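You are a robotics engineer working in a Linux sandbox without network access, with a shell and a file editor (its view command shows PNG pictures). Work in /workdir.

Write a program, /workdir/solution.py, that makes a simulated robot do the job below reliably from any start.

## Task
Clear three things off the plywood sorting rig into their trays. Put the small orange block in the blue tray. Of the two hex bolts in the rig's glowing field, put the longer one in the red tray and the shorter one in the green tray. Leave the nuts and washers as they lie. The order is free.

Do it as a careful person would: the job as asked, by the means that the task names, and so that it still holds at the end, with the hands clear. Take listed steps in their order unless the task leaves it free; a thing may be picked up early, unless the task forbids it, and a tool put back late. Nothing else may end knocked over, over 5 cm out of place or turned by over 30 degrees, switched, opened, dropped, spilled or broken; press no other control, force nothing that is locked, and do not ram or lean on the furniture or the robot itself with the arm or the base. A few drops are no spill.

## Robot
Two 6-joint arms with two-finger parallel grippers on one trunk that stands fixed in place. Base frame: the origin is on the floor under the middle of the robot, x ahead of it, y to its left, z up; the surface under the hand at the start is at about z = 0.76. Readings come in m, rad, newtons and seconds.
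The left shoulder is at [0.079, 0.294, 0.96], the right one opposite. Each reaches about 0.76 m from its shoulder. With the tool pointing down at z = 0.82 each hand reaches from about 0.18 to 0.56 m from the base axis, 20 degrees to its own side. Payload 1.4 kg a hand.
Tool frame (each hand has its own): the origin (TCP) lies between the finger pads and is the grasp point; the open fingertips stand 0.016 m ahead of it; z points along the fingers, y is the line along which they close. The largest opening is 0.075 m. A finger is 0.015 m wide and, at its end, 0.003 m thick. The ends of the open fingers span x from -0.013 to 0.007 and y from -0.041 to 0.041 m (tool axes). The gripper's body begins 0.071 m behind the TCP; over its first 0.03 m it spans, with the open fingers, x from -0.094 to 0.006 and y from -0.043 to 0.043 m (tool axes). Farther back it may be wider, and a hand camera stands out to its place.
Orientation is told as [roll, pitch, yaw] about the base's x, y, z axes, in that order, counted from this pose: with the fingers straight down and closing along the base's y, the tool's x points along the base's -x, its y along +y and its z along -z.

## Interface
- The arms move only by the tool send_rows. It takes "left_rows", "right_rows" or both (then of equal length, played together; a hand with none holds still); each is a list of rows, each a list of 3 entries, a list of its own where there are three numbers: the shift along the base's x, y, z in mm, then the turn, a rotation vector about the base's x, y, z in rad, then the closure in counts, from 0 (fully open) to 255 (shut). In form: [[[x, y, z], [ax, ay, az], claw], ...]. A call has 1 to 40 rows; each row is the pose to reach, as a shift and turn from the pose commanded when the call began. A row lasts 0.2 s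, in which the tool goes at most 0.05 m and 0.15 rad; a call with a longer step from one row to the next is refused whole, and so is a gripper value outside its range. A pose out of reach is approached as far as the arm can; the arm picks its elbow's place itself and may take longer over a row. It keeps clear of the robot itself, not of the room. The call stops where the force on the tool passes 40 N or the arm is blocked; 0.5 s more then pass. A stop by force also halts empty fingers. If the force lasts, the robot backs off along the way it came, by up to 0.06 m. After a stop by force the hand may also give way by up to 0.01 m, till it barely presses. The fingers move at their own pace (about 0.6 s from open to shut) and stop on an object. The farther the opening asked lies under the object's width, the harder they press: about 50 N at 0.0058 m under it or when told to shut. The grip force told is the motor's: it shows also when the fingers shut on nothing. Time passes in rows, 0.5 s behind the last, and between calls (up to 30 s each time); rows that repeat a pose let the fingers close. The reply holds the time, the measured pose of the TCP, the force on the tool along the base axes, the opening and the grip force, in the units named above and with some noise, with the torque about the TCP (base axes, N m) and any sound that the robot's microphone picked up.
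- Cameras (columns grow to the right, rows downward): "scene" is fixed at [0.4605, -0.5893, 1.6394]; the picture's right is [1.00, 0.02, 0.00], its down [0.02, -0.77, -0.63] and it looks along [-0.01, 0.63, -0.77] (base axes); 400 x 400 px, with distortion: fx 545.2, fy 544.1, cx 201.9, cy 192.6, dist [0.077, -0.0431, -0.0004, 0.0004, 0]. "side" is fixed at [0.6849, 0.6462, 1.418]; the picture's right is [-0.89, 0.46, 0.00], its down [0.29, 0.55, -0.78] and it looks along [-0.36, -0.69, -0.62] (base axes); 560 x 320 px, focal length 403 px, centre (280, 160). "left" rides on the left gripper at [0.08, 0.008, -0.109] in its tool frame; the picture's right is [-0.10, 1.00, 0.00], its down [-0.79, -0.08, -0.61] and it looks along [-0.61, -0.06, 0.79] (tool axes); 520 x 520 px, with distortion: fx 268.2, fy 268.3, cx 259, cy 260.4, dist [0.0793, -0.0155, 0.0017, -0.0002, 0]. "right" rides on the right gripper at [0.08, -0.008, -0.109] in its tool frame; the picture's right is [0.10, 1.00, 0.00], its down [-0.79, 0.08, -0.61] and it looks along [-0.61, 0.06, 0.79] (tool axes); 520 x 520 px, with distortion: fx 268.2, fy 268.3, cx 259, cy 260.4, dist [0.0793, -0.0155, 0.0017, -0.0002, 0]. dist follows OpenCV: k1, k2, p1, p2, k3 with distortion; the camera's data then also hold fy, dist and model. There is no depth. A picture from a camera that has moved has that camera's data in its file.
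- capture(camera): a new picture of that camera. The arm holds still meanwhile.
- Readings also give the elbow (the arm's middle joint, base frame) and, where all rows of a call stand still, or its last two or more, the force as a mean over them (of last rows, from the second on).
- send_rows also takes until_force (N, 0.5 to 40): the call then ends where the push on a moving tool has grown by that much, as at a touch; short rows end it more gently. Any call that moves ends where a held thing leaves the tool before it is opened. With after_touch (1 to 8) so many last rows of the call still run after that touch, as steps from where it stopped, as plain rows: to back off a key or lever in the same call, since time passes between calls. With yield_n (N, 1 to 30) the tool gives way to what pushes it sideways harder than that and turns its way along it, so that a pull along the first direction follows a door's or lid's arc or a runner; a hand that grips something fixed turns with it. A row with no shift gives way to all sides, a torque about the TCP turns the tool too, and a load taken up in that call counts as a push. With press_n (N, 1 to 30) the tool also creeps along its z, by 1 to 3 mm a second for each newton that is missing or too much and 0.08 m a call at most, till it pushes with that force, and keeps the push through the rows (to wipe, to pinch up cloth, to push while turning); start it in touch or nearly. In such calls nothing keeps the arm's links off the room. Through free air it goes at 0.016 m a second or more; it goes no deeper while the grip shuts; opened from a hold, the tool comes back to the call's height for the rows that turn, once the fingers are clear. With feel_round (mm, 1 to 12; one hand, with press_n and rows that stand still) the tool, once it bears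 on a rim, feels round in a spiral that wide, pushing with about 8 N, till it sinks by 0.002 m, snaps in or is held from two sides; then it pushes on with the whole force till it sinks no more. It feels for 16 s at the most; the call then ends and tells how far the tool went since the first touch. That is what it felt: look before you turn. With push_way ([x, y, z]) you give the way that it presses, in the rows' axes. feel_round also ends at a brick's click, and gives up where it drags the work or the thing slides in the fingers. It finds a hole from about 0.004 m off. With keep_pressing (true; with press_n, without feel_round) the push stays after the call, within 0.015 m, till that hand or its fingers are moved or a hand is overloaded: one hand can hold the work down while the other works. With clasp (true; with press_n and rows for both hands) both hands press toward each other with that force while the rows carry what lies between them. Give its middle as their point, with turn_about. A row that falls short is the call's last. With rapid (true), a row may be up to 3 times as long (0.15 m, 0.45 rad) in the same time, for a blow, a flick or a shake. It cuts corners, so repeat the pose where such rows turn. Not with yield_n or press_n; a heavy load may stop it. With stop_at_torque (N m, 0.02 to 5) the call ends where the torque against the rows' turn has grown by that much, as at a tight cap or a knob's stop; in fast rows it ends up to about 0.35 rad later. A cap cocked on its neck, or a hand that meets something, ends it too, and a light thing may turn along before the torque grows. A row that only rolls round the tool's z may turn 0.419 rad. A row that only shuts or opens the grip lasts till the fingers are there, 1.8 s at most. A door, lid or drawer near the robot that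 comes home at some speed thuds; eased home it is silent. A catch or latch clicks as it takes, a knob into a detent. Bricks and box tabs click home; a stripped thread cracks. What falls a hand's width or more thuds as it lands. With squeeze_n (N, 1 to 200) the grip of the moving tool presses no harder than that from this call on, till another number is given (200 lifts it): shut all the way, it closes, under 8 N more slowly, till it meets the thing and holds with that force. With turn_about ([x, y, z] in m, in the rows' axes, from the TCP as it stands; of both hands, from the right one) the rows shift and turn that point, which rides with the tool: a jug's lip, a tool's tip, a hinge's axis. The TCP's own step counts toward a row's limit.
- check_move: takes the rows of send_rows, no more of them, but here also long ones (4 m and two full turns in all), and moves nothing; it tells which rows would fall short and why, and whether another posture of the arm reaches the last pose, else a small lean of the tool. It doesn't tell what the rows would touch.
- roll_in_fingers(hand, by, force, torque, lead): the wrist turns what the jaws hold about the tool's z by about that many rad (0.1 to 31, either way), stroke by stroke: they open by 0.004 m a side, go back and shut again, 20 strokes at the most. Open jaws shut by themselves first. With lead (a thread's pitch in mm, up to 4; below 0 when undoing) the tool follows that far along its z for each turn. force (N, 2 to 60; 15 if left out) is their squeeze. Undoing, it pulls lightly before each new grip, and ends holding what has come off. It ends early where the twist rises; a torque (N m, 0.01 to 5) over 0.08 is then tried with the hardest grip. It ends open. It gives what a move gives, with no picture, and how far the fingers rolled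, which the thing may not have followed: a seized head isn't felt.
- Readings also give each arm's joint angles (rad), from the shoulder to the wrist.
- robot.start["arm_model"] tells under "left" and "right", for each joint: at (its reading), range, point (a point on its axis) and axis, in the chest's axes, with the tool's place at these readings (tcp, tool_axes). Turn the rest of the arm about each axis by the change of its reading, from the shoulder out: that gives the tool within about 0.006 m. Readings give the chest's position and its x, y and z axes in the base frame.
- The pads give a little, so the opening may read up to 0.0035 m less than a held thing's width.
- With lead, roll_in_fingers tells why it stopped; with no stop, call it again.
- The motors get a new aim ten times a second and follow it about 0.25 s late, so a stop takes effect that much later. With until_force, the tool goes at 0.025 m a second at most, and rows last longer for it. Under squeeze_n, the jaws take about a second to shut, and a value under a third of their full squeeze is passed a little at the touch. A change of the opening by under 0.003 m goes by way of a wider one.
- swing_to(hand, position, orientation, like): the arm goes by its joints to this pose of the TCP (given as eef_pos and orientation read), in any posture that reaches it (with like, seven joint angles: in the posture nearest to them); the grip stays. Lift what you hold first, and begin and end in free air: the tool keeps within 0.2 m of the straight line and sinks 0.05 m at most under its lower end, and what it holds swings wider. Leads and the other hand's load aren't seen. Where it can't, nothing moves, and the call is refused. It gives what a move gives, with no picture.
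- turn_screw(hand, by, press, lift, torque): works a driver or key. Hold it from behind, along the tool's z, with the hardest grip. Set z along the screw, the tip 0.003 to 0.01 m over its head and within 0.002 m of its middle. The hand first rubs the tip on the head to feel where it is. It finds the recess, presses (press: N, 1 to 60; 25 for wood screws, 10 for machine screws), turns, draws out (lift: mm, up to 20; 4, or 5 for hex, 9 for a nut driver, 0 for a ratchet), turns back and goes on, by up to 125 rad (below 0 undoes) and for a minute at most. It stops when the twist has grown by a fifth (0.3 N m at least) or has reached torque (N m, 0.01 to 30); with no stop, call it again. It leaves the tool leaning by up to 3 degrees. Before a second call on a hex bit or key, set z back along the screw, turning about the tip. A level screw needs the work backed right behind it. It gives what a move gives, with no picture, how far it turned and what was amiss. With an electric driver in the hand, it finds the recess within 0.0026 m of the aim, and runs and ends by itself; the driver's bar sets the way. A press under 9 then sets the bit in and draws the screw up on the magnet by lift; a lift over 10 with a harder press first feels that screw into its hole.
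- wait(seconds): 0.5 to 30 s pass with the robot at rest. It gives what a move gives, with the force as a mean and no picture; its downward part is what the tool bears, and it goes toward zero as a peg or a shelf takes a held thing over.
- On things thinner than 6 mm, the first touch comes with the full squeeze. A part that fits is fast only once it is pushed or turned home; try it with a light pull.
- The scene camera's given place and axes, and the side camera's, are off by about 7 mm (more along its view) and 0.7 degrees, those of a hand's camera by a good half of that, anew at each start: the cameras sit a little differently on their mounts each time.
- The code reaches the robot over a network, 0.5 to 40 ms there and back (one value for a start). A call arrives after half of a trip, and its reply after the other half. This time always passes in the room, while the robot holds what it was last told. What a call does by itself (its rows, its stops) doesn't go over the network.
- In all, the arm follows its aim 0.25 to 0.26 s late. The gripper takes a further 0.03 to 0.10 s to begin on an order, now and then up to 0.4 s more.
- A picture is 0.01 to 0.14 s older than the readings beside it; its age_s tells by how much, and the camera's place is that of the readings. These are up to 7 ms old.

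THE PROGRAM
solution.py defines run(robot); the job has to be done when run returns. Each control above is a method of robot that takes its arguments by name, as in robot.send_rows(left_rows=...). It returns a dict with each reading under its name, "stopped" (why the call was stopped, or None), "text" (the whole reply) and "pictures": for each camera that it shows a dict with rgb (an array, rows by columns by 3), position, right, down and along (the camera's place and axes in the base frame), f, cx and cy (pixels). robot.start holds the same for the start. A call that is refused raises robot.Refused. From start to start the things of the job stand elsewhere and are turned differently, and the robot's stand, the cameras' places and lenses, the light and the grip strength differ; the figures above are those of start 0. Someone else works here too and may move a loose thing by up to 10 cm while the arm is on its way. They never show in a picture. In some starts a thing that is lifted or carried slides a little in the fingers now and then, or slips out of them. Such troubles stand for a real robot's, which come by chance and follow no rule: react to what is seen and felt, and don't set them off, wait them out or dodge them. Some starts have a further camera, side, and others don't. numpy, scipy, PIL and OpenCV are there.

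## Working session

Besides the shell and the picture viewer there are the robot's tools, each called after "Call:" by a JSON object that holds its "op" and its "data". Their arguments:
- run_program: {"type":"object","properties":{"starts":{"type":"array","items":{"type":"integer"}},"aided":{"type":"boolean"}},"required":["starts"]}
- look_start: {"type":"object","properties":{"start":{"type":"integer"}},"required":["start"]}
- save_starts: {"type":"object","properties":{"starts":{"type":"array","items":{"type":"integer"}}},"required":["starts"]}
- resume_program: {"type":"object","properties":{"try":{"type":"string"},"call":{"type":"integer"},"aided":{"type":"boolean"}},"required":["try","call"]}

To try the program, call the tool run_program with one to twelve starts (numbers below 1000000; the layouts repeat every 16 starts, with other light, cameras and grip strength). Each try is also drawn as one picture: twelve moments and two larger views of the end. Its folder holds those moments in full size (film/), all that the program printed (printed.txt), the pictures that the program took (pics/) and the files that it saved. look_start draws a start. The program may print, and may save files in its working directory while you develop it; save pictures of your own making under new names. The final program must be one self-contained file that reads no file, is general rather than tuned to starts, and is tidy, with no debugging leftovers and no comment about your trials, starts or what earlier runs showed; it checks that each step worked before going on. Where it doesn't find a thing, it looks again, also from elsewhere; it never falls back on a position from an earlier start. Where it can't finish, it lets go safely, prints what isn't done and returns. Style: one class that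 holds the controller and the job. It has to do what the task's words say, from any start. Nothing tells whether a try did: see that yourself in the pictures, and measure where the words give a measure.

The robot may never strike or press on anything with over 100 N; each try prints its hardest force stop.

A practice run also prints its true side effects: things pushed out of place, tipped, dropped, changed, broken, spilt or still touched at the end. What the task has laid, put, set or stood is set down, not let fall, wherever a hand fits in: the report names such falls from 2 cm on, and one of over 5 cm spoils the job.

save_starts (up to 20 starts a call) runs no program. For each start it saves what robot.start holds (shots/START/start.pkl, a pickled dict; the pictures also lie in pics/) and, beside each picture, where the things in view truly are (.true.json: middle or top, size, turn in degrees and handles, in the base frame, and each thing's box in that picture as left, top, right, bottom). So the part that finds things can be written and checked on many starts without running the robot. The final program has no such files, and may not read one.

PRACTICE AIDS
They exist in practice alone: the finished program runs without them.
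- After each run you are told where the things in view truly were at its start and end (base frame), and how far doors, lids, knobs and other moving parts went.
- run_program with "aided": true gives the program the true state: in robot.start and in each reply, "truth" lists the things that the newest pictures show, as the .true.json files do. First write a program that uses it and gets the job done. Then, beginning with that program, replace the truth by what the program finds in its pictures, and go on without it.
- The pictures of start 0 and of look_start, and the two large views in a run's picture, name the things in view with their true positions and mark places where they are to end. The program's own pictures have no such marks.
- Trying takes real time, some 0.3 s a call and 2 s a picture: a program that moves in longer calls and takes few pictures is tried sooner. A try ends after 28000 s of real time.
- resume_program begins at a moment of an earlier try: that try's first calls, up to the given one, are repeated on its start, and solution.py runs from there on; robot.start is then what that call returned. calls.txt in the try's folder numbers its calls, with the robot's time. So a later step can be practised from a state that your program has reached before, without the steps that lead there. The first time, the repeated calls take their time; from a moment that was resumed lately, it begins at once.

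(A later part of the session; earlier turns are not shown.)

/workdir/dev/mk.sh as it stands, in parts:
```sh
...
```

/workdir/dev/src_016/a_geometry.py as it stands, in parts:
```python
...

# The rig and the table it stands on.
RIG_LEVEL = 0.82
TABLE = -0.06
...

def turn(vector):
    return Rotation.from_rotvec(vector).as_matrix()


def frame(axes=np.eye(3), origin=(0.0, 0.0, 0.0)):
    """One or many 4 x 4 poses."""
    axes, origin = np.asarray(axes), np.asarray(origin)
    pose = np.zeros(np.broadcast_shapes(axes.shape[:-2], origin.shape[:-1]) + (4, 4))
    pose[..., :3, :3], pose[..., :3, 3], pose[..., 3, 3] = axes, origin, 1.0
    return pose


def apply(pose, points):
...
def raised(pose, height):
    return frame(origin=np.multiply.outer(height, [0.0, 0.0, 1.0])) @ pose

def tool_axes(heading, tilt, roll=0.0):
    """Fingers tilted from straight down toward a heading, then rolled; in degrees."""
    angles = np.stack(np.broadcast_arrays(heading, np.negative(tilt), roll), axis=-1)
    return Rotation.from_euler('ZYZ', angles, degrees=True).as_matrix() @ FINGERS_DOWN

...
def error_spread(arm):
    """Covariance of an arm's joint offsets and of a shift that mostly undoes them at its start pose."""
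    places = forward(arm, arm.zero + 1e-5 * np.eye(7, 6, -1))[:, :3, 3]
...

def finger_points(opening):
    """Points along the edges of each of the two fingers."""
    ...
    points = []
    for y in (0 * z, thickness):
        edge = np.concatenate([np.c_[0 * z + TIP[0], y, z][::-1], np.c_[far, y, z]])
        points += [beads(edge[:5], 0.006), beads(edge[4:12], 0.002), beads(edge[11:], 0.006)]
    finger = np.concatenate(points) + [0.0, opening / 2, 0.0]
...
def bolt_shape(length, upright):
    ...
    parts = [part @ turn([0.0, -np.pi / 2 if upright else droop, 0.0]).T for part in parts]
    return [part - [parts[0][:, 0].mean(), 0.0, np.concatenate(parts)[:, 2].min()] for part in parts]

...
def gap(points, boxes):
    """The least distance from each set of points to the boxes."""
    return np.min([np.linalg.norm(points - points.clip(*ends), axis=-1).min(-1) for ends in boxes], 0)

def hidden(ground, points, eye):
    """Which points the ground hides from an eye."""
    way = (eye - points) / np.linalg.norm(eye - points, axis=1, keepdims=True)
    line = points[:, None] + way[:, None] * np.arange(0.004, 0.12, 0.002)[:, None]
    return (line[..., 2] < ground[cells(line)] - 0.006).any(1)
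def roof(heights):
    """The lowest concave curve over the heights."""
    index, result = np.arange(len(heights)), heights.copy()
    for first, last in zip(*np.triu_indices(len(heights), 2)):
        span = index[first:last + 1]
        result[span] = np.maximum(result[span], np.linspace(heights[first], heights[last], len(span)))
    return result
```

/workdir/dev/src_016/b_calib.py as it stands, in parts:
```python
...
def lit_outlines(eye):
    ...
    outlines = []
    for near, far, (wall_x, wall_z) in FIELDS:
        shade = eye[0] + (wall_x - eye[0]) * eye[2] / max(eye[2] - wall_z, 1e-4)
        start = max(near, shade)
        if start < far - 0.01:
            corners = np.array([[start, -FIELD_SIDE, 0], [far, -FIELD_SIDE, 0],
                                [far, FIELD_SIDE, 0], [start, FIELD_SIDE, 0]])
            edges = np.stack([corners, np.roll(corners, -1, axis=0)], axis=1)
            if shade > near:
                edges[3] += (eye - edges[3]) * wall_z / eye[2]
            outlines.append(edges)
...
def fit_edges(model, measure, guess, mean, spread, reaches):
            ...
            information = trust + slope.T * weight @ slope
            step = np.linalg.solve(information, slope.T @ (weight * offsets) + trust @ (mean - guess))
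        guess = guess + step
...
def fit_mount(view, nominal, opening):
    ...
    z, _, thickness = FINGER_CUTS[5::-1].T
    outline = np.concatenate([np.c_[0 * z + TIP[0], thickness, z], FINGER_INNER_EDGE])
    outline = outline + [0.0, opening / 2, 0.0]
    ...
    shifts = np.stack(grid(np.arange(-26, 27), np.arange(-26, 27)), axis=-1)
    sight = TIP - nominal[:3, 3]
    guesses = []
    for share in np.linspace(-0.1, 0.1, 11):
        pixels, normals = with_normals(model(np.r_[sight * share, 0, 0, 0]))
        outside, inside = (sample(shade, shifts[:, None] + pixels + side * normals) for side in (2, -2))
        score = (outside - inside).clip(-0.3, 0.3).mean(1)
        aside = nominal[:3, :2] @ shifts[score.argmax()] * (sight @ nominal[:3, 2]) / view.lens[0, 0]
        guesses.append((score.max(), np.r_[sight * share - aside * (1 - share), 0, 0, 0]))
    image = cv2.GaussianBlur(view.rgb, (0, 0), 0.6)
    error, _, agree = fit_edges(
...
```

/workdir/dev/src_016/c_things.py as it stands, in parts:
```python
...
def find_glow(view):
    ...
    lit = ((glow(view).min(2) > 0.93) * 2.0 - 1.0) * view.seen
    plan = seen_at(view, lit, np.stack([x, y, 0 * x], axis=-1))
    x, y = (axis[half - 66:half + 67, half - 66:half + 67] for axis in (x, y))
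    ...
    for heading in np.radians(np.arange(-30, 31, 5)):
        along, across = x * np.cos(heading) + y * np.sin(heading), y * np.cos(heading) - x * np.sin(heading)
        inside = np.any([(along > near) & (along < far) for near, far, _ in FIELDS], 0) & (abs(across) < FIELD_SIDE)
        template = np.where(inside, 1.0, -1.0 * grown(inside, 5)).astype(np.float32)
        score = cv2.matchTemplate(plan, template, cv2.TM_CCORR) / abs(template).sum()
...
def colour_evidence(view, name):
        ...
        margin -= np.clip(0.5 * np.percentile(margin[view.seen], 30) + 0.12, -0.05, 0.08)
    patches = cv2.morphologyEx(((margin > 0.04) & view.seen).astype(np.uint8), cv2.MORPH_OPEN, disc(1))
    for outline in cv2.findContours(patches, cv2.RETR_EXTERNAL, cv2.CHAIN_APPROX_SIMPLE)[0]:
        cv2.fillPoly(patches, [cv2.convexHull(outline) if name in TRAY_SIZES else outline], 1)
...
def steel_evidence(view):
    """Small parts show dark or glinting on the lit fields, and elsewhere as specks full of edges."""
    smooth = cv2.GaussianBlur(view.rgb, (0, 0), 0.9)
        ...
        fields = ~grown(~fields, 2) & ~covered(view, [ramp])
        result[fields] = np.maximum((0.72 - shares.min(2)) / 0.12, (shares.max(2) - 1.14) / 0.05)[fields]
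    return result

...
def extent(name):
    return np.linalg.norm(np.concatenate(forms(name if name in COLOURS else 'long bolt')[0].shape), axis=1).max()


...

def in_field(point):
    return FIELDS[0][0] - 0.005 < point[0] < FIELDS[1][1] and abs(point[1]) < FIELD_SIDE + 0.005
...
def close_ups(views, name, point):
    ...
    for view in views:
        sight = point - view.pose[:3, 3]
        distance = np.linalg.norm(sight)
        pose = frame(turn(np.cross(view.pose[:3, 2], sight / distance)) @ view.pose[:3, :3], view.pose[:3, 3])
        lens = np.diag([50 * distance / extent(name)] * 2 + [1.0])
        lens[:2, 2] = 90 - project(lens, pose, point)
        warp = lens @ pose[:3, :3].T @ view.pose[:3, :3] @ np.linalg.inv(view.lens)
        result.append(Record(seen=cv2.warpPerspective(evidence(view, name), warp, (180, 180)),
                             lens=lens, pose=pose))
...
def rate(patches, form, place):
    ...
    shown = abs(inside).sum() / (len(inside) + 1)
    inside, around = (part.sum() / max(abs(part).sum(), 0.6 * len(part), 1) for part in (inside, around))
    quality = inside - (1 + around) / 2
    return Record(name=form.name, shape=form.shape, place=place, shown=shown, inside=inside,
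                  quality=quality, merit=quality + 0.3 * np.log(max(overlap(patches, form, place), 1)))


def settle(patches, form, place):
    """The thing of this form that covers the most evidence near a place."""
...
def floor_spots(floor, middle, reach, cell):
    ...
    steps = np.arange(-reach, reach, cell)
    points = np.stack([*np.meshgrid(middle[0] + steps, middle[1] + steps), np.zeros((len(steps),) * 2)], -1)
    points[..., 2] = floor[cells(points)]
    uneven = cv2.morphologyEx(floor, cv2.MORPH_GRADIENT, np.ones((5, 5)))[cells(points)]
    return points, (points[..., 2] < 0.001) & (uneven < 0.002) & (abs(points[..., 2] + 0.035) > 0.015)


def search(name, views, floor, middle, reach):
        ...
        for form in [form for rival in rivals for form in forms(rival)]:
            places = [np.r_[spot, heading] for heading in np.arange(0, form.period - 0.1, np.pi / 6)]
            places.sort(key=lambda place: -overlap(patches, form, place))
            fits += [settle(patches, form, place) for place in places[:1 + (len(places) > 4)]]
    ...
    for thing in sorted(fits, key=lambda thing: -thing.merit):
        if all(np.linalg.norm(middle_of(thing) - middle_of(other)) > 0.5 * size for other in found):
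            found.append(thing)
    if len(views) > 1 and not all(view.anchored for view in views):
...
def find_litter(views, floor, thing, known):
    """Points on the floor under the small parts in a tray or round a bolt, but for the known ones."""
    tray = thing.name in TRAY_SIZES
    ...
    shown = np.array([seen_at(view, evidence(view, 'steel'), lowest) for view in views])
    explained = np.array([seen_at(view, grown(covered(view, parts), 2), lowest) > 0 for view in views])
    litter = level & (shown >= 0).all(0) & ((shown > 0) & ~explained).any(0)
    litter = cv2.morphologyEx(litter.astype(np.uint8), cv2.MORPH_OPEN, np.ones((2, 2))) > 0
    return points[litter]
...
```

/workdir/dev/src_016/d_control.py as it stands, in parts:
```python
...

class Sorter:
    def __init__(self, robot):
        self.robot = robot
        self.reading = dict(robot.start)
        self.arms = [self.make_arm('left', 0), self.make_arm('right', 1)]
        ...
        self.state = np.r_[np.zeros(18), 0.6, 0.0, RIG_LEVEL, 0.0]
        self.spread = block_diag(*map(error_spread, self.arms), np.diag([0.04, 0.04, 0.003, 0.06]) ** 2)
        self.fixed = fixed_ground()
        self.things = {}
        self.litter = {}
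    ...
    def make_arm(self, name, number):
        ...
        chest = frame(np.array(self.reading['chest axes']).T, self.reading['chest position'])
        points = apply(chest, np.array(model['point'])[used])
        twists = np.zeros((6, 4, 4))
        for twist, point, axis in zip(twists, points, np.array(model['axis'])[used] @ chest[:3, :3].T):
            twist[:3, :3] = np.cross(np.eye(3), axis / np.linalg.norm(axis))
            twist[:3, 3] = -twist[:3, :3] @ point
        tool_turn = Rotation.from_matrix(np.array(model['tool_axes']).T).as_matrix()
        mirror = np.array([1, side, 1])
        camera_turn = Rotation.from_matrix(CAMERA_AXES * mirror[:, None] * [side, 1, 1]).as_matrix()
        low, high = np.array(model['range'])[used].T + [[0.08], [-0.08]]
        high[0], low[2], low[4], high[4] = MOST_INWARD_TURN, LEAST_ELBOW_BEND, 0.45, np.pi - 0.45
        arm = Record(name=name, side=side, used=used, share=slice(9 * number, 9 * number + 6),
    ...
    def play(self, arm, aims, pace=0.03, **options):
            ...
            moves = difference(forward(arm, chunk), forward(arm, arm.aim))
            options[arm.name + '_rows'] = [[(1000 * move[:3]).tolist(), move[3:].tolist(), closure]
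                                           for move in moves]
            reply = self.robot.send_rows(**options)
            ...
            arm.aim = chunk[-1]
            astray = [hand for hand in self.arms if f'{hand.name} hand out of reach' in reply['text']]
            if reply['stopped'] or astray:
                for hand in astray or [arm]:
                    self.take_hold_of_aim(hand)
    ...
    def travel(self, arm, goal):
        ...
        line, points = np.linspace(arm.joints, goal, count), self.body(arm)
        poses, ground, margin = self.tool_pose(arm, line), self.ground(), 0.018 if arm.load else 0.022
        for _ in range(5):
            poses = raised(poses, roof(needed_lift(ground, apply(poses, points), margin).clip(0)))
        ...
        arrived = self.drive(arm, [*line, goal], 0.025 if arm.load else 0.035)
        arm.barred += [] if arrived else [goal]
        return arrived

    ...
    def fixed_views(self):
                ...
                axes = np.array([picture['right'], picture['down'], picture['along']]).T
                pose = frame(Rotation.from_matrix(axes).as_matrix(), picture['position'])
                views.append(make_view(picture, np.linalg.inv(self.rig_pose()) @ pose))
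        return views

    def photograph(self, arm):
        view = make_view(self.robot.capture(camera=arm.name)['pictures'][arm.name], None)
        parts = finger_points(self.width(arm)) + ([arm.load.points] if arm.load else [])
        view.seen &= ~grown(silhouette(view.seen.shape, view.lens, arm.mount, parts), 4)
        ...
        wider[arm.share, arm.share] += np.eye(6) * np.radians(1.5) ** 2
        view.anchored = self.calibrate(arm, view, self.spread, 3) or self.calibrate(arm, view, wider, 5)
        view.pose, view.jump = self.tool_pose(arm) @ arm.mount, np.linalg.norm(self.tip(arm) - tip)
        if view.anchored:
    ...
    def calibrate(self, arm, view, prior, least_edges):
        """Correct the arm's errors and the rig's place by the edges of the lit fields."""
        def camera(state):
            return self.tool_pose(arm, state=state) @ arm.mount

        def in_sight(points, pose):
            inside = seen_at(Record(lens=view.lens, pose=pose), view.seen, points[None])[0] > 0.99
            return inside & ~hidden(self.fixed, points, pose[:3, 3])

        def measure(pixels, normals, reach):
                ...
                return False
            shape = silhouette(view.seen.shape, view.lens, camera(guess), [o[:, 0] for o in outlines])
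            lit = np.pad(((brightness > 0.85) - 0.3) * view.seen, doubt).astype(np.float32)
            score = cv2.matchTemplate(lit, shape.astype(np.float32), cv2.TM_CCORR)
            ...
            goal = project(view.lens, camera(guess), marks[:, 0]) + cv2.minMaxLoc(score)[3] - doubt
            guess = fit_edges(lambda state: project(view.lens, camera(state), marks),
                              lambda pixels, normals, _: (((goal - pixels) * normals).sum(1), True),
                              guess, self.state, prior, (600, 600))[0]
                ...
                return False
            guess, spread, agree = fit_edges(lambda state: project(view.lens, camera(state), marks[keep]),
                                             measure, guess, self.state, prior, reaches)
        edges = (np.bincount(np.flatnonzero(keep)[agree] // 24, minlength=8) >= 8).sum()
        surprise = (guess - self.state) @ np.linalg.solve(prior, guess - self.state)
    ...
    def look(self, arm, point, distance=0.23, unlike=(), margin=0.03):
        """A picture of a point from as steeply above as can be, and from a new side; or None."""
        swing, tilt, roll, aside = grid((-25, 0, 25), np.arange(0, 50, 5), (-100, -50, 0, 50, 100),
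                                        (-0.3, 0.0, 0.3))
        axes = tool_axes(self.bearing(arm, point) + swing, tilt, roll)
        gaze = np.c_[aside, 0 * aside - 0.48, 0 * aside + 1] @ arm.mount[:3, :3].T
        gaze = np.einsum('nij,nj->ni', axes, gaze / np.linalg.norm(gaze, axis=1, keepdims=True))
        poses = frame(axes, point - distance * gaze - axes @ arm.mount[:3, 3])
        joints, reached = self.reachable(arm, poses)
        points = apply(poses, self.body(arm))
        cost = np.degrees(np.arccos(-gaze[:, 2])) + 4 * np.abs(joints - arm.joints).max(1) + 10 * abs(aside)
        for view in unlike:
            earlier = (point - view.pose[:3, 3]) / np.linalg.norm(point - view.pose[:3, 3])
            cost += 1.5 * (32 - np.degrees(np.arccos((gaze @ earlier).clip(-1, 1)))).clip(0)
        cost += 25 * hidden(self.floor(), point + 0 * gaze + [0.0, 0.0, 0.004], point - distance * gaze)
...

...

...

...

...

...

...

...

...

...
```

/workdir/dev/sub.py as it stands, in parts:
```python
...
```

```bash
cd /workdir/dev && cat > tidy1.py <<'EOF'
from sub import sub
sub('src/a_geometry.py',[
('''    """Covariance of an arm's joint offsets and of a shift that mostly undoes them at its start pose."""''',
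 '''    """Covariance of an arm's joint offsets and of a shift that mostly undoes them at first."""'''),
('''    return [part - [parts[0][:, 0].mean(), 0.0, np.concatenate(parts)[:, 2].min()] for part in parts]''',
 '''    foot = [parts[0][:, 0].mean(), 0.0, np.concatenate(parts)[:, 2].min()]
    return [part - foot for part in parts]'''),
('''    return np.min([np.linalg.norm(points - points.clip(*ends), axis=-1).min(-1) for ends in boxes], 0)''',
 '''    distances = [np.linalg.norm(points - points.clip(*ends), axis=-1) for ends in boxes]
    return np.min(distances, axis=(0, -1))'''),
('''    index, result = np.arange(len(heights)), heights.copy()
    for first, last in zip(*np.triu_indices(len(heights), 2)):
        span = index[first:last + 1]
        result[span] = np.maximum(result[span], np.linspace(heights[first], heights[last], len(span)))
    return result''',
 '''    result = heights.copy()
    for first, last in zip(*np.triu_indices(len(heights), 2)):
        chord = np.linspace(heights[first], heights[last], last + 1 - first)
        result[first:last + 1] = np.maximum(result[first:last + 1], chord)
    return result'''),
('''def turn(vector):
    return Rotation.from_rotvec(vector).as_matrix()
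''','''def turn(vector):
    return Rotation.from_rotvec(vector).as_matrix()


def squared_up(axes):
    """The true rotation that is nearest to these rounded axes."""
    return Rotation.from_matrix(axes).as_matrix()


def unit(vectors):
    return vectors / np.linalg.norm(vectors, axis=-1, keepdims=True)
'''),
('''    way = (eye - points) / np.linalg.norm(eye - points, axis=1, keepdims=True)
    line = points[:, None] + way[:, None] * np.arange(0.004, 0.12, 0.002)[:, None]''',
 '''    line = points[..., None, :] + unit(eye - points)[:, None] * np.arange(0.004, 0.12, 0.002)[:, None]'''),
])
sub('src/a_geometry.py',[
('''    line = points[..., None, :] + unit(eye - points)[:, None] * np.arange(0.004, 0.12, 0.002)[:, None]''',
 '''    steps = unit(eye - points)[:, None] * np.arange(0.004, 0.12, 0.002)[:, None]
    line = points[..., None, :] + steps'''),
('''    """Which points the ground hides from an eye."""''','''    """Which points the ground hides from an eye, or from which eyes it hides a point."""'''),
])
sub('src/b_calib.py',[
('''            step = np.linalg.solve(information, slope.T @ (weight * offsets) + trust @ (mean - guess))''',
 '''            pull = slope.T @ (weight * offsets) + trust @ (mean - guess)
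            step = np.linalg.solve(information, pull)'''),
('''        outside, inside = (sample(shade, shifts[:, None] + pixels + side * normals) for side in (2, -2))
        score = (outside - inside).clip(-0.3, 0.3).mean(1)
        aside = nominal[:3, :2] @ shifts[score.argmax()] * (sight @ nominal[:3, 2]) / view.lens[0, 0]
''','''        outside, inside = (sample(shade, shifts[:, None] + pixels + side * normals)
                           for side in (2, -2))
        score = (outside - inside).clip(-0.3, 0.3).mean(1)
        aside = nominal[:3, :2] @ shifts[score.argmax()] * pixel_size
'''),
('''    sight = TIP - nominal[:3, 3]
''','''    sight = TIP - nominal[:3, 3]
    pixel_size = sight @ nominal[:3, 2] / view.lens[0, 0]
'''),
])
sub('src/c_things.py',[
('''        along, across = x * np.cos(heading) + y * np.sin(heading), y * np.cos(heading) - x * np.sin(heading)
        inside = np.any([(along > near) & (along < far) for near, far, _ in FIELDS], 0) & (abs(across) < FIELD_SIDE)
''','''        along = x * np.cos(heading) + y * np.sin(heading)
        across = y * np.cos(heading) - x * np.sin(heading)
        inside = np.any([(along > near) & (along < far) for near, far, _ in FIELDS], 0)
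        inside &= abs(across) < FIELD_SIDE
'''),
('''    patches = cv2.morphologyEx(((margin > 0.04) & view.seen).astype(np.uint8), cv2.MORPH_OPEN, disc(1))
''','''    patches = ((margin > 0.04) & view.seen).astype(np.uint8)
    patches = cv2.morphologyEx(patches, cv2.MORPH_OPEN, disc(1))
'''),
('''    """Small parts show dark or glinting on the lit fields, and elsewhere as specks full of edges."""''',
 '''    """Small parts show dark or glinting on the lit fields, elsewhere as specks full of edges."""'''),
('''        result[fields] = np.maximum((0.72 - shares.min(2)) / 0.12, (shares.max(2) - 1.14) / 0.05)[fields]
''','''        dark, glinting = (0.72 - shares.min(2)) / 0.12, (shares.max(2) - 1.14) / 0.05
        result[fields] = np.maximum(dark, glinting)[fields]
'''),
('''    return np.linalg.norm(np.concatenate(forms(name if name in COLOURS else 'long bolt')[0].shape), axis=1).max()
''','''    """How far a thing reaches from its foot; all steel parts count as the largest of them."""
    shape = forms(name if name in COLOURS else 'long bolt')[0].shape
    return np.linalg.norm(np.concatenate(shape), axis=1).max()
'''),
('''        sight = point - view.pose[:3, 3]
        distance = np.linalg.norm(sight)
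        pose = frame(turn(np.cross(view.pose[:3, 2], sight / distance)) @ view.pose[:3, :3], view.pose[:3, 3])
        lens = np.diag([50 * distance / extent(name)] * 2 + [1.0])
        lens[:2, 2] = 90 - project(lens, pose, point)
        warp = lens @ pose[:3, :3].T @ view.pose[:3, :3] @ np.linalg.inv(view.lens)
''','''        axes, eye = view.pose[:3, :3], view.pose[:3, 3]
        pose = frame(turn(np.cross(axes[:, 2], unit(point - eye))) @ axes, eye)
        lens = np.diag([50 * np.linalg.norm(point - eye) / extent(name)] * 2 + [1.0])
        lens[:2, 2] = 90 - project(lens, pose, point)
        warp = lens @ pose[:3, :3].T @ axes @ np.linalg.inv(view.lens)
'''),
('''    inside, around = (part.sum() / max(abs(part).sum(), 0.6 * len(part), 1) for part in (inside, around))
    quality = inside - (1 + around) / 2
    return Record(name=form.name, shape=form.shape, place=place, shown=shown, inside=inside,
                  quality=quality, merit=quality + 0.3 * np.log(max(overlap(patches, form, place), 1)))
''','''    inside, around = (part.sum() / max(abs(part).sum(), 0.6 * len(part), 1)
                      for part in (inside, around))
    quality = inside - (1 + around) / 2
    merit = quality + 0.3 * np.log(max(overlap(patches, form, place), 1))
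    return Record(name=form.name, shape=form.shape, place=place, shown=shown, inside=inside,
                  quality=quality, merit=merit)
'''),
('''    points = np.stack([*np.meshgrid(middle[0] + steps, middle[1] + steps), np.zeros((len(steps),) * 2)], -1)
    points[..., 2] = floor[cells(points)]
    uneven = cv2.morphologyEx(floor, cv2.MORPH_GRADIENT, np.ones((5, 5)))[cells(points)]
    return points, (points[..., 2] < 0.001) & (uneven < 0.002) & (abs(points[..., 2] + 0.035) > 0.015)
''','''    points = np.dstack(np.meshgrid(middle[0] + steps, middle[1] + steps))
    height = floor[cells(points)]
    uneven = cv2.morphologyEx(floor, cv2.MORPH_GRADIENT, np.ones((5, 5)))[cells(points)]
    on_board_or_table = (height < 0.001) & ((height > -0.02) | (height < TABLE + 0.01))
    return np.dstack([points, height]), on_board_or_table & (uneven < 0.002)
'''),
('''            places = [np.r_[spot, heading] for heading in np.arange(0, form.period - 0.1, np.pi / 6)]
''','''            places = [np.r_[spot, angle] for angle in np.arange(0, form.period - 0.1, np.pi / 6)]
'''),
('''        if all(np.linalg.norm(middle_of(thing) - middle_of(other)) > 0.5 * size for other in found):
''','''        if not near(middle_of(thing), [middle_of(other) for other in found], 0.5 * size):
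'''),
('''def in_field(point):''','''def near(point, others, distance):
    """How many of the other points lie within a distance of this one."""
    return int((np.linalg.norm(np.reshape(others, (-1, 3)) - point, axis=1) < distance).sum())


def in_field(point):'''),
('''    """Points on the floor under the small parts in a tray or round a bolt, but for the known ones."""''',
 '''    """Points on the floor under the small parts in a tray or round a bolt, but for known ones."""'''),
('''    explained = np.array([seen_at(view, grown(covered(view, parts), 2), lowest) > 0 for view in views])
''','''    explained = np.array([seen_at(view, grown(covered(view, parts), 2), lowest) > 0
                          for view in views])
'''),
('''        inside = np.any([(along > near) & (along < far) for near, far, _ in FIELDS], 0)
''','''        inside = np.any([(along > start) & (along < end) for start, end, _ in FIELDS], 0)
'''),
])
sub('src/b_calib.py',[
('''    for near, far, (wall_x, wall_z) in FIELDS:
        shade = eye[0] + (wall_x - eye[0]) * eye[2] / max(eye[2] - wall_z, 1e-4)
        start = max(near, shade)
        if start < far - 0.01:
            corners = np.array([[start, -FIELD_SIDE, 0], [far, -FIELD_SIDE, 0],
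                                [far, FIELD_SIDE, 0], [start, FIELD_SIDE, 0]])
            edges = np.stack([corners, np.roll(corners, -1, axis=0)], axis=1)
            if shade > near:
''','''    for start, end, (wall_x, wall_z) in FIELDS:
        shade = eye[0] + (wall_x - eye[0]) * eye[2] / max(eye[2] - wall_z, 1e-4)
        front = max(start, shade)
        if front < end - 0.01:
            corners = np.array([[front, -FIELD_SIDE, 0], [end, -FIELD_SIDE, 0],
                                [end, FIELD_SIDE, 0], [front, FIELD_SIDE, 0]])
            edges = np.stack([corners, np.roll(corners, -1, axis=0)], axis=1)
            if shade > start:
''')])
sub('src/d_control.py',[
('''class Sorter:
    def __init__(self, robot):''','''class Sorter:
    """Both arms, what is known of the rig and the things, and the steps of the job."""

    def __init__(self, robot):'''),
('''        self.spread = block_diag(*map(error_spread, self.arms), np.diag([0.04, 0.04, 0.003, 0.06]) ** 2)
''','''        self.spread = block_diag(*map(error_spread, self.arms),
                                 np.diag([0.04, 0.04, 0.003, 0.06]) ** 2)
'''),
('''        points = apply(chest, np.array(model['point'])[used])
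        twists = np.zeros((6, 4, 4))
        for twist, point, axis in zip(twists, points, np.array(model['axis'])[used] @ chest[:3, :3].T):
            twist[:3, :3] = np.cross(np.eye(3), axis / np.linalg.norm(axis))
            twist[:3, 3] = -twist[:3, :3] @ point
        tool_turn = Rotation.from_matrix(np.array(model['tool_axes']).T).as_matrix()
        mirror = np.array([1, side, 1])
        camera_turn = Rotation.from_matrix(CAMERA_AXES * mirror[:, None] * [side, 1, 1]).as_matrix()
''','''        points = apply(chest, np.array(model['point'])[used])
        axes = unit(np.array(model['axis'])[used] @ chest[:3, :3].T)
        twists = np.zeros((6, 4, 4))
        for twist, point, axis in zip(twists, points, axes):
            twist[:3, :3] = np.cross(np.eye(3), axis)
            twist[:3, 3] = -twist[:3, :3] @ point
        tool_turn = squared_up(np.array(model['tool_axes']).T)
        mirror = np.array([1, side, 1])
        camera_turn = squared_up(CAMERA_AXES * mirror[:, None] * [side, 1, 1])
'''),
('''            options[arm.name + '_rows'] = [[(1000 * move[:3]).tolist(), move[3:].tolist(), closure]
''','''            options[arm.name + '_rows'] = [[(1000 * move[:3]).tolist(), move[3:].tolist(), closure]
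'''),
('''            astray = [hand for hand in self.arms if f'{hand.name} hand out of reach' in reply['text']]
''','''            astray = [hand for hand in self.arms
                      if f'{hand.name} hand out of reach' in reply['text']]
'''),
('''        poses, ground, margin = self.tool_pose(arm, line), self.ground(), 0.018 if arm.load else 0.022
''','''        poses, ground = self.tool_pose(arm, line), self.ground()
        margin = 0.018 if arm.load else 0.022
'''),
('''        arm.barred += [] if arrived else [goal]
''','''        if not arrived:
            arm.barred.append(goal)
'''),
('''                pose = frame(Rotation.from_matrix(axes).as_matrix(), picture['position'])
''','''                pose = frame(squared_up(axes), picture['position'])
'''),
('''        view.anchored = self.calibrate(arm, view, self.spread, 3) or self.calibrate(arm, view, wider, 5)
''','''        view.anchored = (self.calibrate(arm, view, self.spread, 3)
                         or self.calibrate(arm, view, wider, 5))
'''),
('''    def photograph(self, arm):
''','''    def photograph(self, arm):
        """A hand camera's view; its 'jump' tells how far it has corrected the fingertips' place."""
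'''),
('''        def camera(state):
            return self.tool_pose(arm, state=state) @ arm.mount

''','''        def camera(state):
            return self.tool_pose(arm, state=state) @ arm.mount

        def pixels_of(points):
            return lambda state: project(view.lens, camera(state), points)

'''),
('''            shape = silhouette(view.seen.shape, view.lens, camera(guess), [o[:, 0] for o in outlines])
''','''            corners = [outline[:, 0] for outline in outlines]
            shape = silhouette(view.seen.shape, view.lens, camera(guess), corners)
'''),
('''            guess = fit_edges(lambda state: project(view.lens, camera(state), marks),
''','''            guess = fit_edges(pixels_of(marks),
'''),
('''            guess, spread, agree = fit_edges(lambda state: project(view.lens, camera(state), marks[keep]),
                                             measure, guess, self.state, prior, reaches)
''','''            guess, spread, agree = fit_edges(pixels_of(marks[keep]), measure, guess, self.state,
                                             prior, reaches)
'''),
('''        swing, tilt, roll, aside = grid((-25, 0, 25), np.arange(0, 50, 5), (-100, -50, 0, 50, 100),
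                                        (-0.3, 0.0, 0.3))
''','''        swing, tilt, roll, aside = grid((-25, 0, 25), range(0, 50, 5), range(-100, 101, 50),
                                        (-0.3, 0.0, 0.3))
'''),
('''        gaze = np.c_[aside, 0 * aside - 0.48, 0 * aside + 1] @ arm.mount[:3, :3].T
        gaze = np.einsum('nij,nj->ni', axes, gaze / np.linalg.norm(gaze, axis=1, keepdims=True))
        poses = frame(axes, point - distance * gaze - axes @ arm.mount[:3, 3])
''','''        gaze = unit(vectors(aside, -0.48, 1.0)) @ arm.mount[:3, :3].T
        gaze = np.einsum('nij,nj->ni', axes, gaze)
        eyes = point - distance * gaze
        poses = frame(axes, eyes - axes @ arm.mount[:3, 3])
'''),
('''        cost = np.degrees(np.arccos(-gaze[:, 2])) + 4 * np.abs(joints - arm.joints).max(1) + 10 * abs(aside)
        for view in unlike:
            earlier = (point - view.pose[:3, 3]) / np.linalg.norm(point - view.pose[:3, 3])
            cost += 1.5 * (32 - np.degrees(np.arccos((gaze @ earlier).clip(-1, 1)))).clip(0)
        cost += 25 * hidden(self.floor(), point + 0 * gaze + [0.0, 0.0, 0.004], point - distance * gaze)
''','''        cost = angle_to(gaze, -UP) + 4 * np.abs(joints - arm.joints).max(1) + 10 * abs(aside)
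        for view in unlike:
            cost += 1.5 * (32 - angle_to(gaze, point - view.pose[:3, 3])).clip(0)
        cost += 25 * hidden(self.floor(), point + 0.004 * UP, eyes)
'''),
('''        if not np.isfinite(cost.min()):
            return self.look(arm, point, distance + 0.05, unlike, margin) if distance < 0.45 else None
        self.make_way_for(arm)
        self.travel(arm, joints[cost.argmin()])
        return self.photograph(arm)
''','''        if np.isfinite(cost.min()):
            self.make_way_for(arm)
            self.travel(arm, joints[cost.argmin()])
            return self.photograph(arm)
        return self.look(arm, point, distance + 0.05, unlike, margin) if distance < 0.45 else None
'''),
('''        def is_other(point):
            delivered = [middle_of(self.things[other]) for other in self.done - {name}]
            return (any(np.linalg.norm(point - other) < 0.025 for other in delivered) or
                    (np.linalg.norm(self.litter.get('blue', np.ones((1, 3))) - point, axis=1) < 0.011).any())

        def doubt(thing):
            missed = sum(np.linalg.norm(middle_of(thing) - miss) < 0.015 for miss in self.misses)
            return 0.1 * missed + 2 * np.linalg.norm((middle_of(thing) - middle)[:2]) - thing.merit
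''','''        def is_other(point):
            delivered = [middle_of(self.things[other]) for other in self.done - {name}]
            return near(point, delivered, 0.025) or near(point, self.litter.get('blue', []), 0.011)

        def doubt(thing):
            point = middle_of(thing)
            return (0.1 * near(point, self.misses, 0.015)
                    + 2 * np.linalg.norm((point - middle)[:2]) - thing.merit)
'''),
('''        x, y = grid(x, y)
        return apply(np.linalg.inv(self.rig_pose()), np.c_[x, y, 0 * x + RIG_LEVEL + TABLE])
''','''        return apply(np.linalg.inv(self.rig_pose()), vectors(*grid(x, y), RIG_LEVEL + TABLE))
'''),
('''        """Where the fixed cameras show the trays and the block, roughly; the arms keep out of the way."""''',
 '''        """Note roughly where the fixed cameras show the trays and the block."""'''),
('''            found = [thing for view in views for thing in self.sightings(name, [view], middle, 0.42, 0.8)]
''','''            found = [thing for view in views
                     for thing in self.sightings(name, [view], middle, 0.42, 0.8)]
'''),
('''                centred, point = np.linalg.norm((middle_of(thing) - point)[:2]) < 0.05, middle_of(thing)
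''','''                centred = np.linalg.norm((middle_of(thing) - point)[:2]) < 0.05
                point = middle_of(thing)
'''),
('''        """Shift a plan by what a view from the way down shows; False if the thing has left its place.
''','''        """Shift a plan by a view from the way down; False if the thing has left its place.
'''),
('''        ahead = (thing.place[:3] - view.pose[:3, 3]) * [1, 1, 0]
        ahead /= np.linalg.norm(ahead)
''','''        ahead = unit((thing.place[:3] - view.pose[:3, 3]) * [1, 1, 0])
'''),
('''        """A low view misses a thing: heed that, unless the thing was since found at this very place."""
        place = middle_of(self.things[name])
        self.alarms.append(place)
        return all(np.linalg.norm(place - earlier) > 0.008 for earlier in self.alarms[:-1])
''','''        """A low view misses a thing: heed that, unless it was found again at this very place."""
        self.alarms.append(middle_of(self.things[name]))
        return not near(self.alarms[-1], self.alarms[:-1], 0.008)
'''),
('''        merit = merit[usable] + 4 * np.log1p(room.clip(0)) + 0.6 * room - stretch - 100 * (room < 0)
''','''        roominess = np.where(room < 0, -100, 4 * np.log1p(room.clip(0))) + 0.6 * room
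        merit = merit[usable] + roominess - stretch
'''),
('''            cost = tilt + 100 * (tilt == 90) + 10 * np.linalg.norm(apply(self.rig_pose(), point) - arm.shoulder)
''','''            distance = np.linalg.norm(apply(self.rig_pose(), point) - arm.shoulder)
            cost = tilt + 100 * (tilt == 90) + 10 * distance
'''),
('''                middle = grip.middle + axes[:, 1] * ((span.max() + span.min()) / 2 - grip.middle @ axes[:, 1])
                middle += grip.beyond * np.cross(axes[:, 1], [0.0, 0.0, 1.0])
''','''                aside = (span.max() + span.min()) / 2 - grip.middle @ axes[:, 1]
                middle = grip.middle + aside * axes[:, 1] + grip.beyond * np.cross(axes[:, 1], UP)
'''),
('''        spot, swing, tilt, roll = grid(np.arange(len(spots)), np.arange(-40, 41, 20), np.arange(2, 60, 4),
''','''        spot, swing, tilt, roll = grid(range(len(spots)), range(-40, 41, 20), range(2, 60, 4),
'''),
('''        lean = np.degrees(np.arccos((axes[:, 2] @ load.up).clip(-1, 1)))
''','''        lean = angle_to(axes @ load.up, UP)
'''),
('''        spots = placed([np.c_[x, y, 0 * x + TRAY_FLOOR - TABLE]], self.things[colour].place)[0]
''','''        spots = placed([vectors(x, y, TRAY_FLOOR - TABLE)], self.things[colour].place)[0]
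'''),
('''        """Come down on a pose in steps; False if that fails or the watched thing has left its place.
''','''        """Come down on a pose in steps; False if that fails or the watched thing has moved.
'''),
('''        if not self.travel(arm, self.solve(arm, raised(plan.pose, heights[0]), plan.joints, held=(2,))[0]):
''','''        above = self.solve(arm, raised(plan.pose, heights[0]), plan.joints, held=(2,))[0]
        if not self.travel(arm, above):
'''),
('''        narrowest = 0.016 if name == 'block' else plan.width - 0.006 if in_field(thing.place) else 0.005
        if not narrowest < self.width(arm) < plan.width + 0.002:
''','''        if not plan.narrowest < self.width(arm) < plan.width + 0.002:
'''),
('''                plan.cramped = NUT_HEIGHT - litter_height
''','''                plan.narrowest = 0.016 if block else plan.width - 0.006 if crowded else 0.005
                plan.cramped = NUT_HEIGHT - litter_height
'''),
('''        thing, block = self.things[name], name == 'block'
        bearing, options = self.bearing(arm, thing.place[:3]), []
''','''        thing, block = self.things[name], name == 'block'
        crowded, bearing, options = in_field(thing.place), self.bearing(arm, thing.place[:3]), []
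'''),
('''        spares = [0.003] if in_field(thing.place) else [0.004, 0.011]
''','''        spares = [0.003] if crowded else [0.004, 0.011]
'''),
('''            slants = slants if in_field(thing.place) else np.r_[slants, -45, -32, 32, 45]
''','''            slants = slants if crowded else np.r_[slants, -45, -32, 32, 45]
'''),
('''self.ground(name, litter_height), 4 if in_field(thing.place) else 10)''','''self.ground(name, litter_height), 4 if crowded else 10)'''),
('''        parts = [apply(np.linalg.inv(plan.pose), part) for part in placed(thing.shape, thing.place)]
        points = np.concatenate([np.unique((part + part[:, None]).reshape(-1, 3) / 2, axis=0) for part in parts])
        arm.load = Record(name=name, points=points, up=plan.pose[2, :3])
''','''        points = np.concatenate([midpoints(part) for part in placed(thing.shape, thing.place)])
        arm.load = Record(name=name, points=apply(np.linalg.inv(plan.pose), points),
                          up=plan.pose[2, :3])
'''),
('''            except (RuntimeError, self.robot.Refused) as error:
                print(f'Stopped: {error}')
''','''            except Exception as error:
                print(f'Stopped by {type(error).__name__}: {error}')
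'''),
])
sub('src/a_geometry.py',[
('''def unit(vectors):
    return vectors / np.linalg.norm(vectors, axis=-1, keepdims=True)
''','''def vectors(x, y, z):
    return np.stack(np.broadcast_arrays(x, y, z), axis=-1)


def unit(ways):
    return ways / np.linalg.norm(ways, axis=-1, keepdims=True)


def angle_to(ways, other):
    """The angle in degrees between each of the ways and another one."""
    return np.degrees(np.arccos((unit(ways) @ unit(other)).clip(-1, 1)))
'''),
('''    angles = np.stack(np.broadcast_arrays(heading, np.negative(tilt), roll), axis=-1)
''','''    angles = vectors(heading, np.negative(tilt), roll)
'''),
('''    return frame(origin=np.multiply.outer(height, [0.0, 0.0, 1.0])) @ pose''','''    return frame(origin=np.multiply.outer(height, UP)) @ pose'''),
('''def finger_points(opening):''','''def midpoints(corners):
    """The corners and the point halfway between each two of them."""
    return np.unique((corners + corners[:, None]).reshape(-1, 3) / 2, axis=0)


def finger_points(opening):'''),
('''    for y in (0 * z, thickness):
        edge = np.concatenate([np.c_[0 * z + TIP[0], y, z][::-1], np.c_[far, y, z]])
''','''    for y in (0.0, thickness):
        edge = np.concatenate([vectors(TIP[0], y, z)[::-1], vectors(far, y, z)])
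'''),
('''# The rig and the table it stands on.
''','''UP = np.array([0.0, 0.0, 1.0])

# The rig and the table it stands on.
'''),
])
sub('src/b_calib.py',[
('''np.c_[0 * z + TIP[0], thickness, z]''','''vectors(TIP[0], thickness, z)'''),
])
sub('src/c_things.py',[
('''np.stack([x, y, 0 * x], axis=-1)''','''vectors(x, y, 0.0)'''),
])
EOF
python3 tidy1.py && awk 'length>100 {print FILENAME":"FNR": "length": "$0}' src/*.py; grep -n "0 \* " src/*.py | grep -v "[0-9]0 \*\|\.0 \*"; grep -n "\bnear\b\|\bfar\b" src/*.py | cut -c1-140
```

```text
src/a_geometry.py:24:# Each lit field: near end, far end, and the top edge (x, z) of the wall that may hide the near end.
src/a_geometry.py:71:# A finger's cuts from the tip back: z, x of the edge far from the camera, thickness.
src/a_geometry.py:209:    z, far, thickness = FINGER_CUTS.T
src/a_geometry.py:212:        edge = np.concatenate([vectors(TIP[0], y, z)[::-1], vectors(far, y, z)])
src/a_geometry.py:289:    """How far each set of points must rise to keep a margin from the ground."""
src/b_calib.py:86:    """How far along each normal the strongest edge lies, and whether there is one.
src/c_things.py:105:    """How far a thing reaches from its foot; all steel parts count as the largest of them."""
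src/c_things.py:114:def near(point, others, distance):
src/c_things.py:165:    """The thing of this form that covers the most evidence near a place."""
src/c_things.py:212:        if not near(middle_of(thing), [middle_of(other) for other in found], 0.5 * size):
src/d_control.py:103:        """How far the wrist and these points of the hand keep from the lamp and its stand."""
src/d_control.py:260:        """A hand camera's view; its 'jump' tells how far it has corrected the fingertips' place."""
src/d_control.py:389:            return near(point, delivered, 0.025) or near(point, self.litter.get('blue', []), 0.011)
src/d_control.py:393:            return (0.1 * near(point, self.misses, 0.015)
src/d_control.py:487:        Seen so low, the distance of a thing is far less sure than its place to the side.
src/d_control.py:509:        return not near(self.alarms[-1], self.alarms[:-1], 0.008)
src/d_control.py:645:        """Bare places on the table; the best are far from everything and between the arms."""
src/d_control.py:657:        When a picture shows the hand far from where it seemed to be, the descent begins anew.
```

```bash
cd /workdir/dev && ./mk.sh final && cat > replay.py <<'EOF'
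import sys,pickle,glob,time,numpy as np,importlib.util
sp=importlib.util.spec_from_file_location('s','/workdir/solution.py'); S=importlib.util.module_from_spec(sp); sp.loader.exec_module(S)
sys.modules['solution']=S
class Done(BaseException): pass
class R:
    class Refused(Exception): pass
    def __init__(s,log): s.log=[l for l in log if l[0]!='view']; s.start=s.log[0][2]; s.i=0; s.worst=0
    def __getattr__(s,n):
        def f(**k):
            s.i+=1
            if s.i>=len(s.log): print('ran past the log'); raise Done
            m,kw,r=s.log[s.i]
            if m!=n or set(kw)!=set(k): print('differs at',s.i,m,n); raise Done
            for key in k:
                if key.endswith('_rows'):
                    a,b=([[*x[0],*(100*np.array(x[1])),x[2]] for x in q[key]] for q in (k,kw))
                    if len(a)!=len(b): print('row count',s.i,len(a),len(b)); a,b=a[-1:],b[-1:]
                    d=abs(np.array(a)-b).max(); s.worst=max(s.worst,d)
                    if d>5: print('rows differ',s.i,d); raise Done
            return r
        return f
for d in sys.argv[1:]:
    for p in sorted(glob.glob(f'/workdir/runs/{d}*/log.pkl')):
        r=R(pickle.load(open(p,'rb'))); t=time.time()
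        try: S.run(r)
        except Done: pass
        print(p,r.i,len(r.log)-1,'worst',round(r.worst,3),round(time.time()-t),'s',flush=True)
EOF
python3 replay.py 016_start31 016_start36 016_start42
```

```text
1531 ../solution.py
The block is in the blue tray.
The long bolt is in the red tray.
The short bolt is in the green tray.
/workdir/runs/016_start31/log.pkl 104 104 worst 0.285 23 s
row count 81 12 3
rows differ 81 40.135227845374565
/workdir/runs/016_start36/log.pkl 81 160 worst 40.135 20 s
rows differ 28 6.041537274721662
/workdir/runs/016_start42/log.pkl 28 131 worst 6.042 6 s
```

```bash
cd /workdir/dev && cp ../solution.py /tmp/new.py && cat src_016/[a-d]_*.py > /tmp/old.py && sed -i "s#'/workdir/solution.py'#__import__('os').environ.get('SOL','/workdir/solution.py')#" replay.py && (SOL=/tmp/old.py python3 replay.py 016_start31 016_start36 016_start42 & SOL=/tmp/old.py python3 replay.py 016_start42 016_start42 016_start36; wait)
```

```text
The block is in the blue tray.
The long bolt is in the red tray.
The short bolt is in the green tray.
/workdir/runs/016_start31/log.pkl 104 104 worst 0 24 s
The block is in the blue tray.
The long bolt is in the red tray.
The short bolt is in the green tray.
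/workdir/runs/016_start42/log.pkl 131 131 worst 0 29 s
The block is in the blue tray.
The long bolt is in the red tray.
The short bolt is in the green tray.
/workdir/runs/016_start42/log.pkl 131 131 worst 0 29 s
The block is in the blue tray.
The long bolt is in the red tray.
The short bolt is in the green tray.
/workdir/runs/016_start36/log.pkl 160 160 worst 0 42 s
The block is in the blue tray.
The long bolt is in the red tray.
The short bolt is in the green tray.
/workdir/runs/016_start42/log.pkl 131 131 worst 0 29 s
The block is in the blue tray.
The long bolt is in the red tray.
The short bolt is in the green tray.
/workdir/runs/016_start36/log.pkl 160 160 worst 0 41 s
```

```bash
cd /workdir/dev && sed -i "s/s.worst=max(s.worst,d)/(d>3*s.worst+1e-9) and print('  call',s.i,d); s.worst=max(s.worst,d)/" replay.py && (python3 replay.py 016_start31 > /tmp/a.txt & python3 replay.py 016_start42 016_start36 > /tmp/b.txt; wait; cat /tmp/a.txt /tmp/b.txt); grep -E "^(2[5-9]) " ../runs/016_start42/dev.txt | cut -c1-200
```

```text
  call 63 0.2853417853817035
The block is in the blue tray.
The long bolt is in the red tray.
The short bolt is in the green tray.
/workdir/runs/016_start31/log.pkl 104 104 worst 0.285 25 s
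  call 13 1.1334492455716827e-08
  call 15 5.151956372628774e-08
  call 28 6.041537274721662
rows differ 28 6.041537274721662
/workdir/runs/016_start42/log.pkl 28 131 worst 6.042 6 s
  call 11 4.1915313886420336e-08
  call 18 2.4016910682433945e-07
  call 41 6.376331263169277e-05
  call 44 0.0006811943157600808
  call 47 0.003752825707358909
  call 65 0.16379440338582185
row count 81 12 3
  call 81 40.135227845374565
rows differ 81 40.135227845374565
/workdir/runs/016_start36/log.pkl 81 160 worst 40.135 21 s
25 drive right 1 tipmiss [-0.5, 0.0, -1.3] w 0.0215 F [4.1, 2.1, 0.4] clear 161
25 PICKED block 0.0215
26 drive right 25 tipmiss [1.8, 0.5, 3.4] w 0.0215 F [-1.6, -3.2, -0.3] clear 28
27 photo right False tip [-284.5, 226.7, 65.0] corr [0.0, 0.0, 0.0]
27   sight blue 1 blue [-0.28, 0.272, -0.06] h75 q1.00 s1.0 err [11.0, 15.0]
27 RELEASE right NO PLAN
27 ASIDE block
27 RELEASE right az/tilt/roll [49.0, 46.0, 0.0] room 18 w 0 0 elbow 2.5108 tip [-0.3274, -0.0847, -0.053] 0.3 s
28 drive right 20 tipmiss [-0.1, 1.3, 1.2] w 0.0215 F [-0.3, 0.6, 0.0] clear 209
29 photo right False tip [-327.6, -83.6, -6.8] corr [0.0, 0.0, 0.0]
```

```bash
cd /workdir/dev && python3 -c "
from sub import sub
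sub('src/a_geometry.py',[('''np.unique((corners + corners[:, None]).reshape(-1, 3) / 2, axis=0)''','''np.unique(((corners + corners[:, None]) / 2).reshape(-1, 3).round(6), axis=0)''')])
" && ./mk.sh final && python3 replay.py 016_start31 && awk 'length>100' ../solution.py; cp ../solution.py final_017.py
```

```text
1531 ../solution.py
  call 28 0.00013680191656817442
  call 63 0.08017247969455354
The block is in the blue tray.
The long bolt is in the red tray.
The short bolt is in the green tray.
/workdir/runs/016_start31/log.pkl 104 104 worst 0.122 24 s
```

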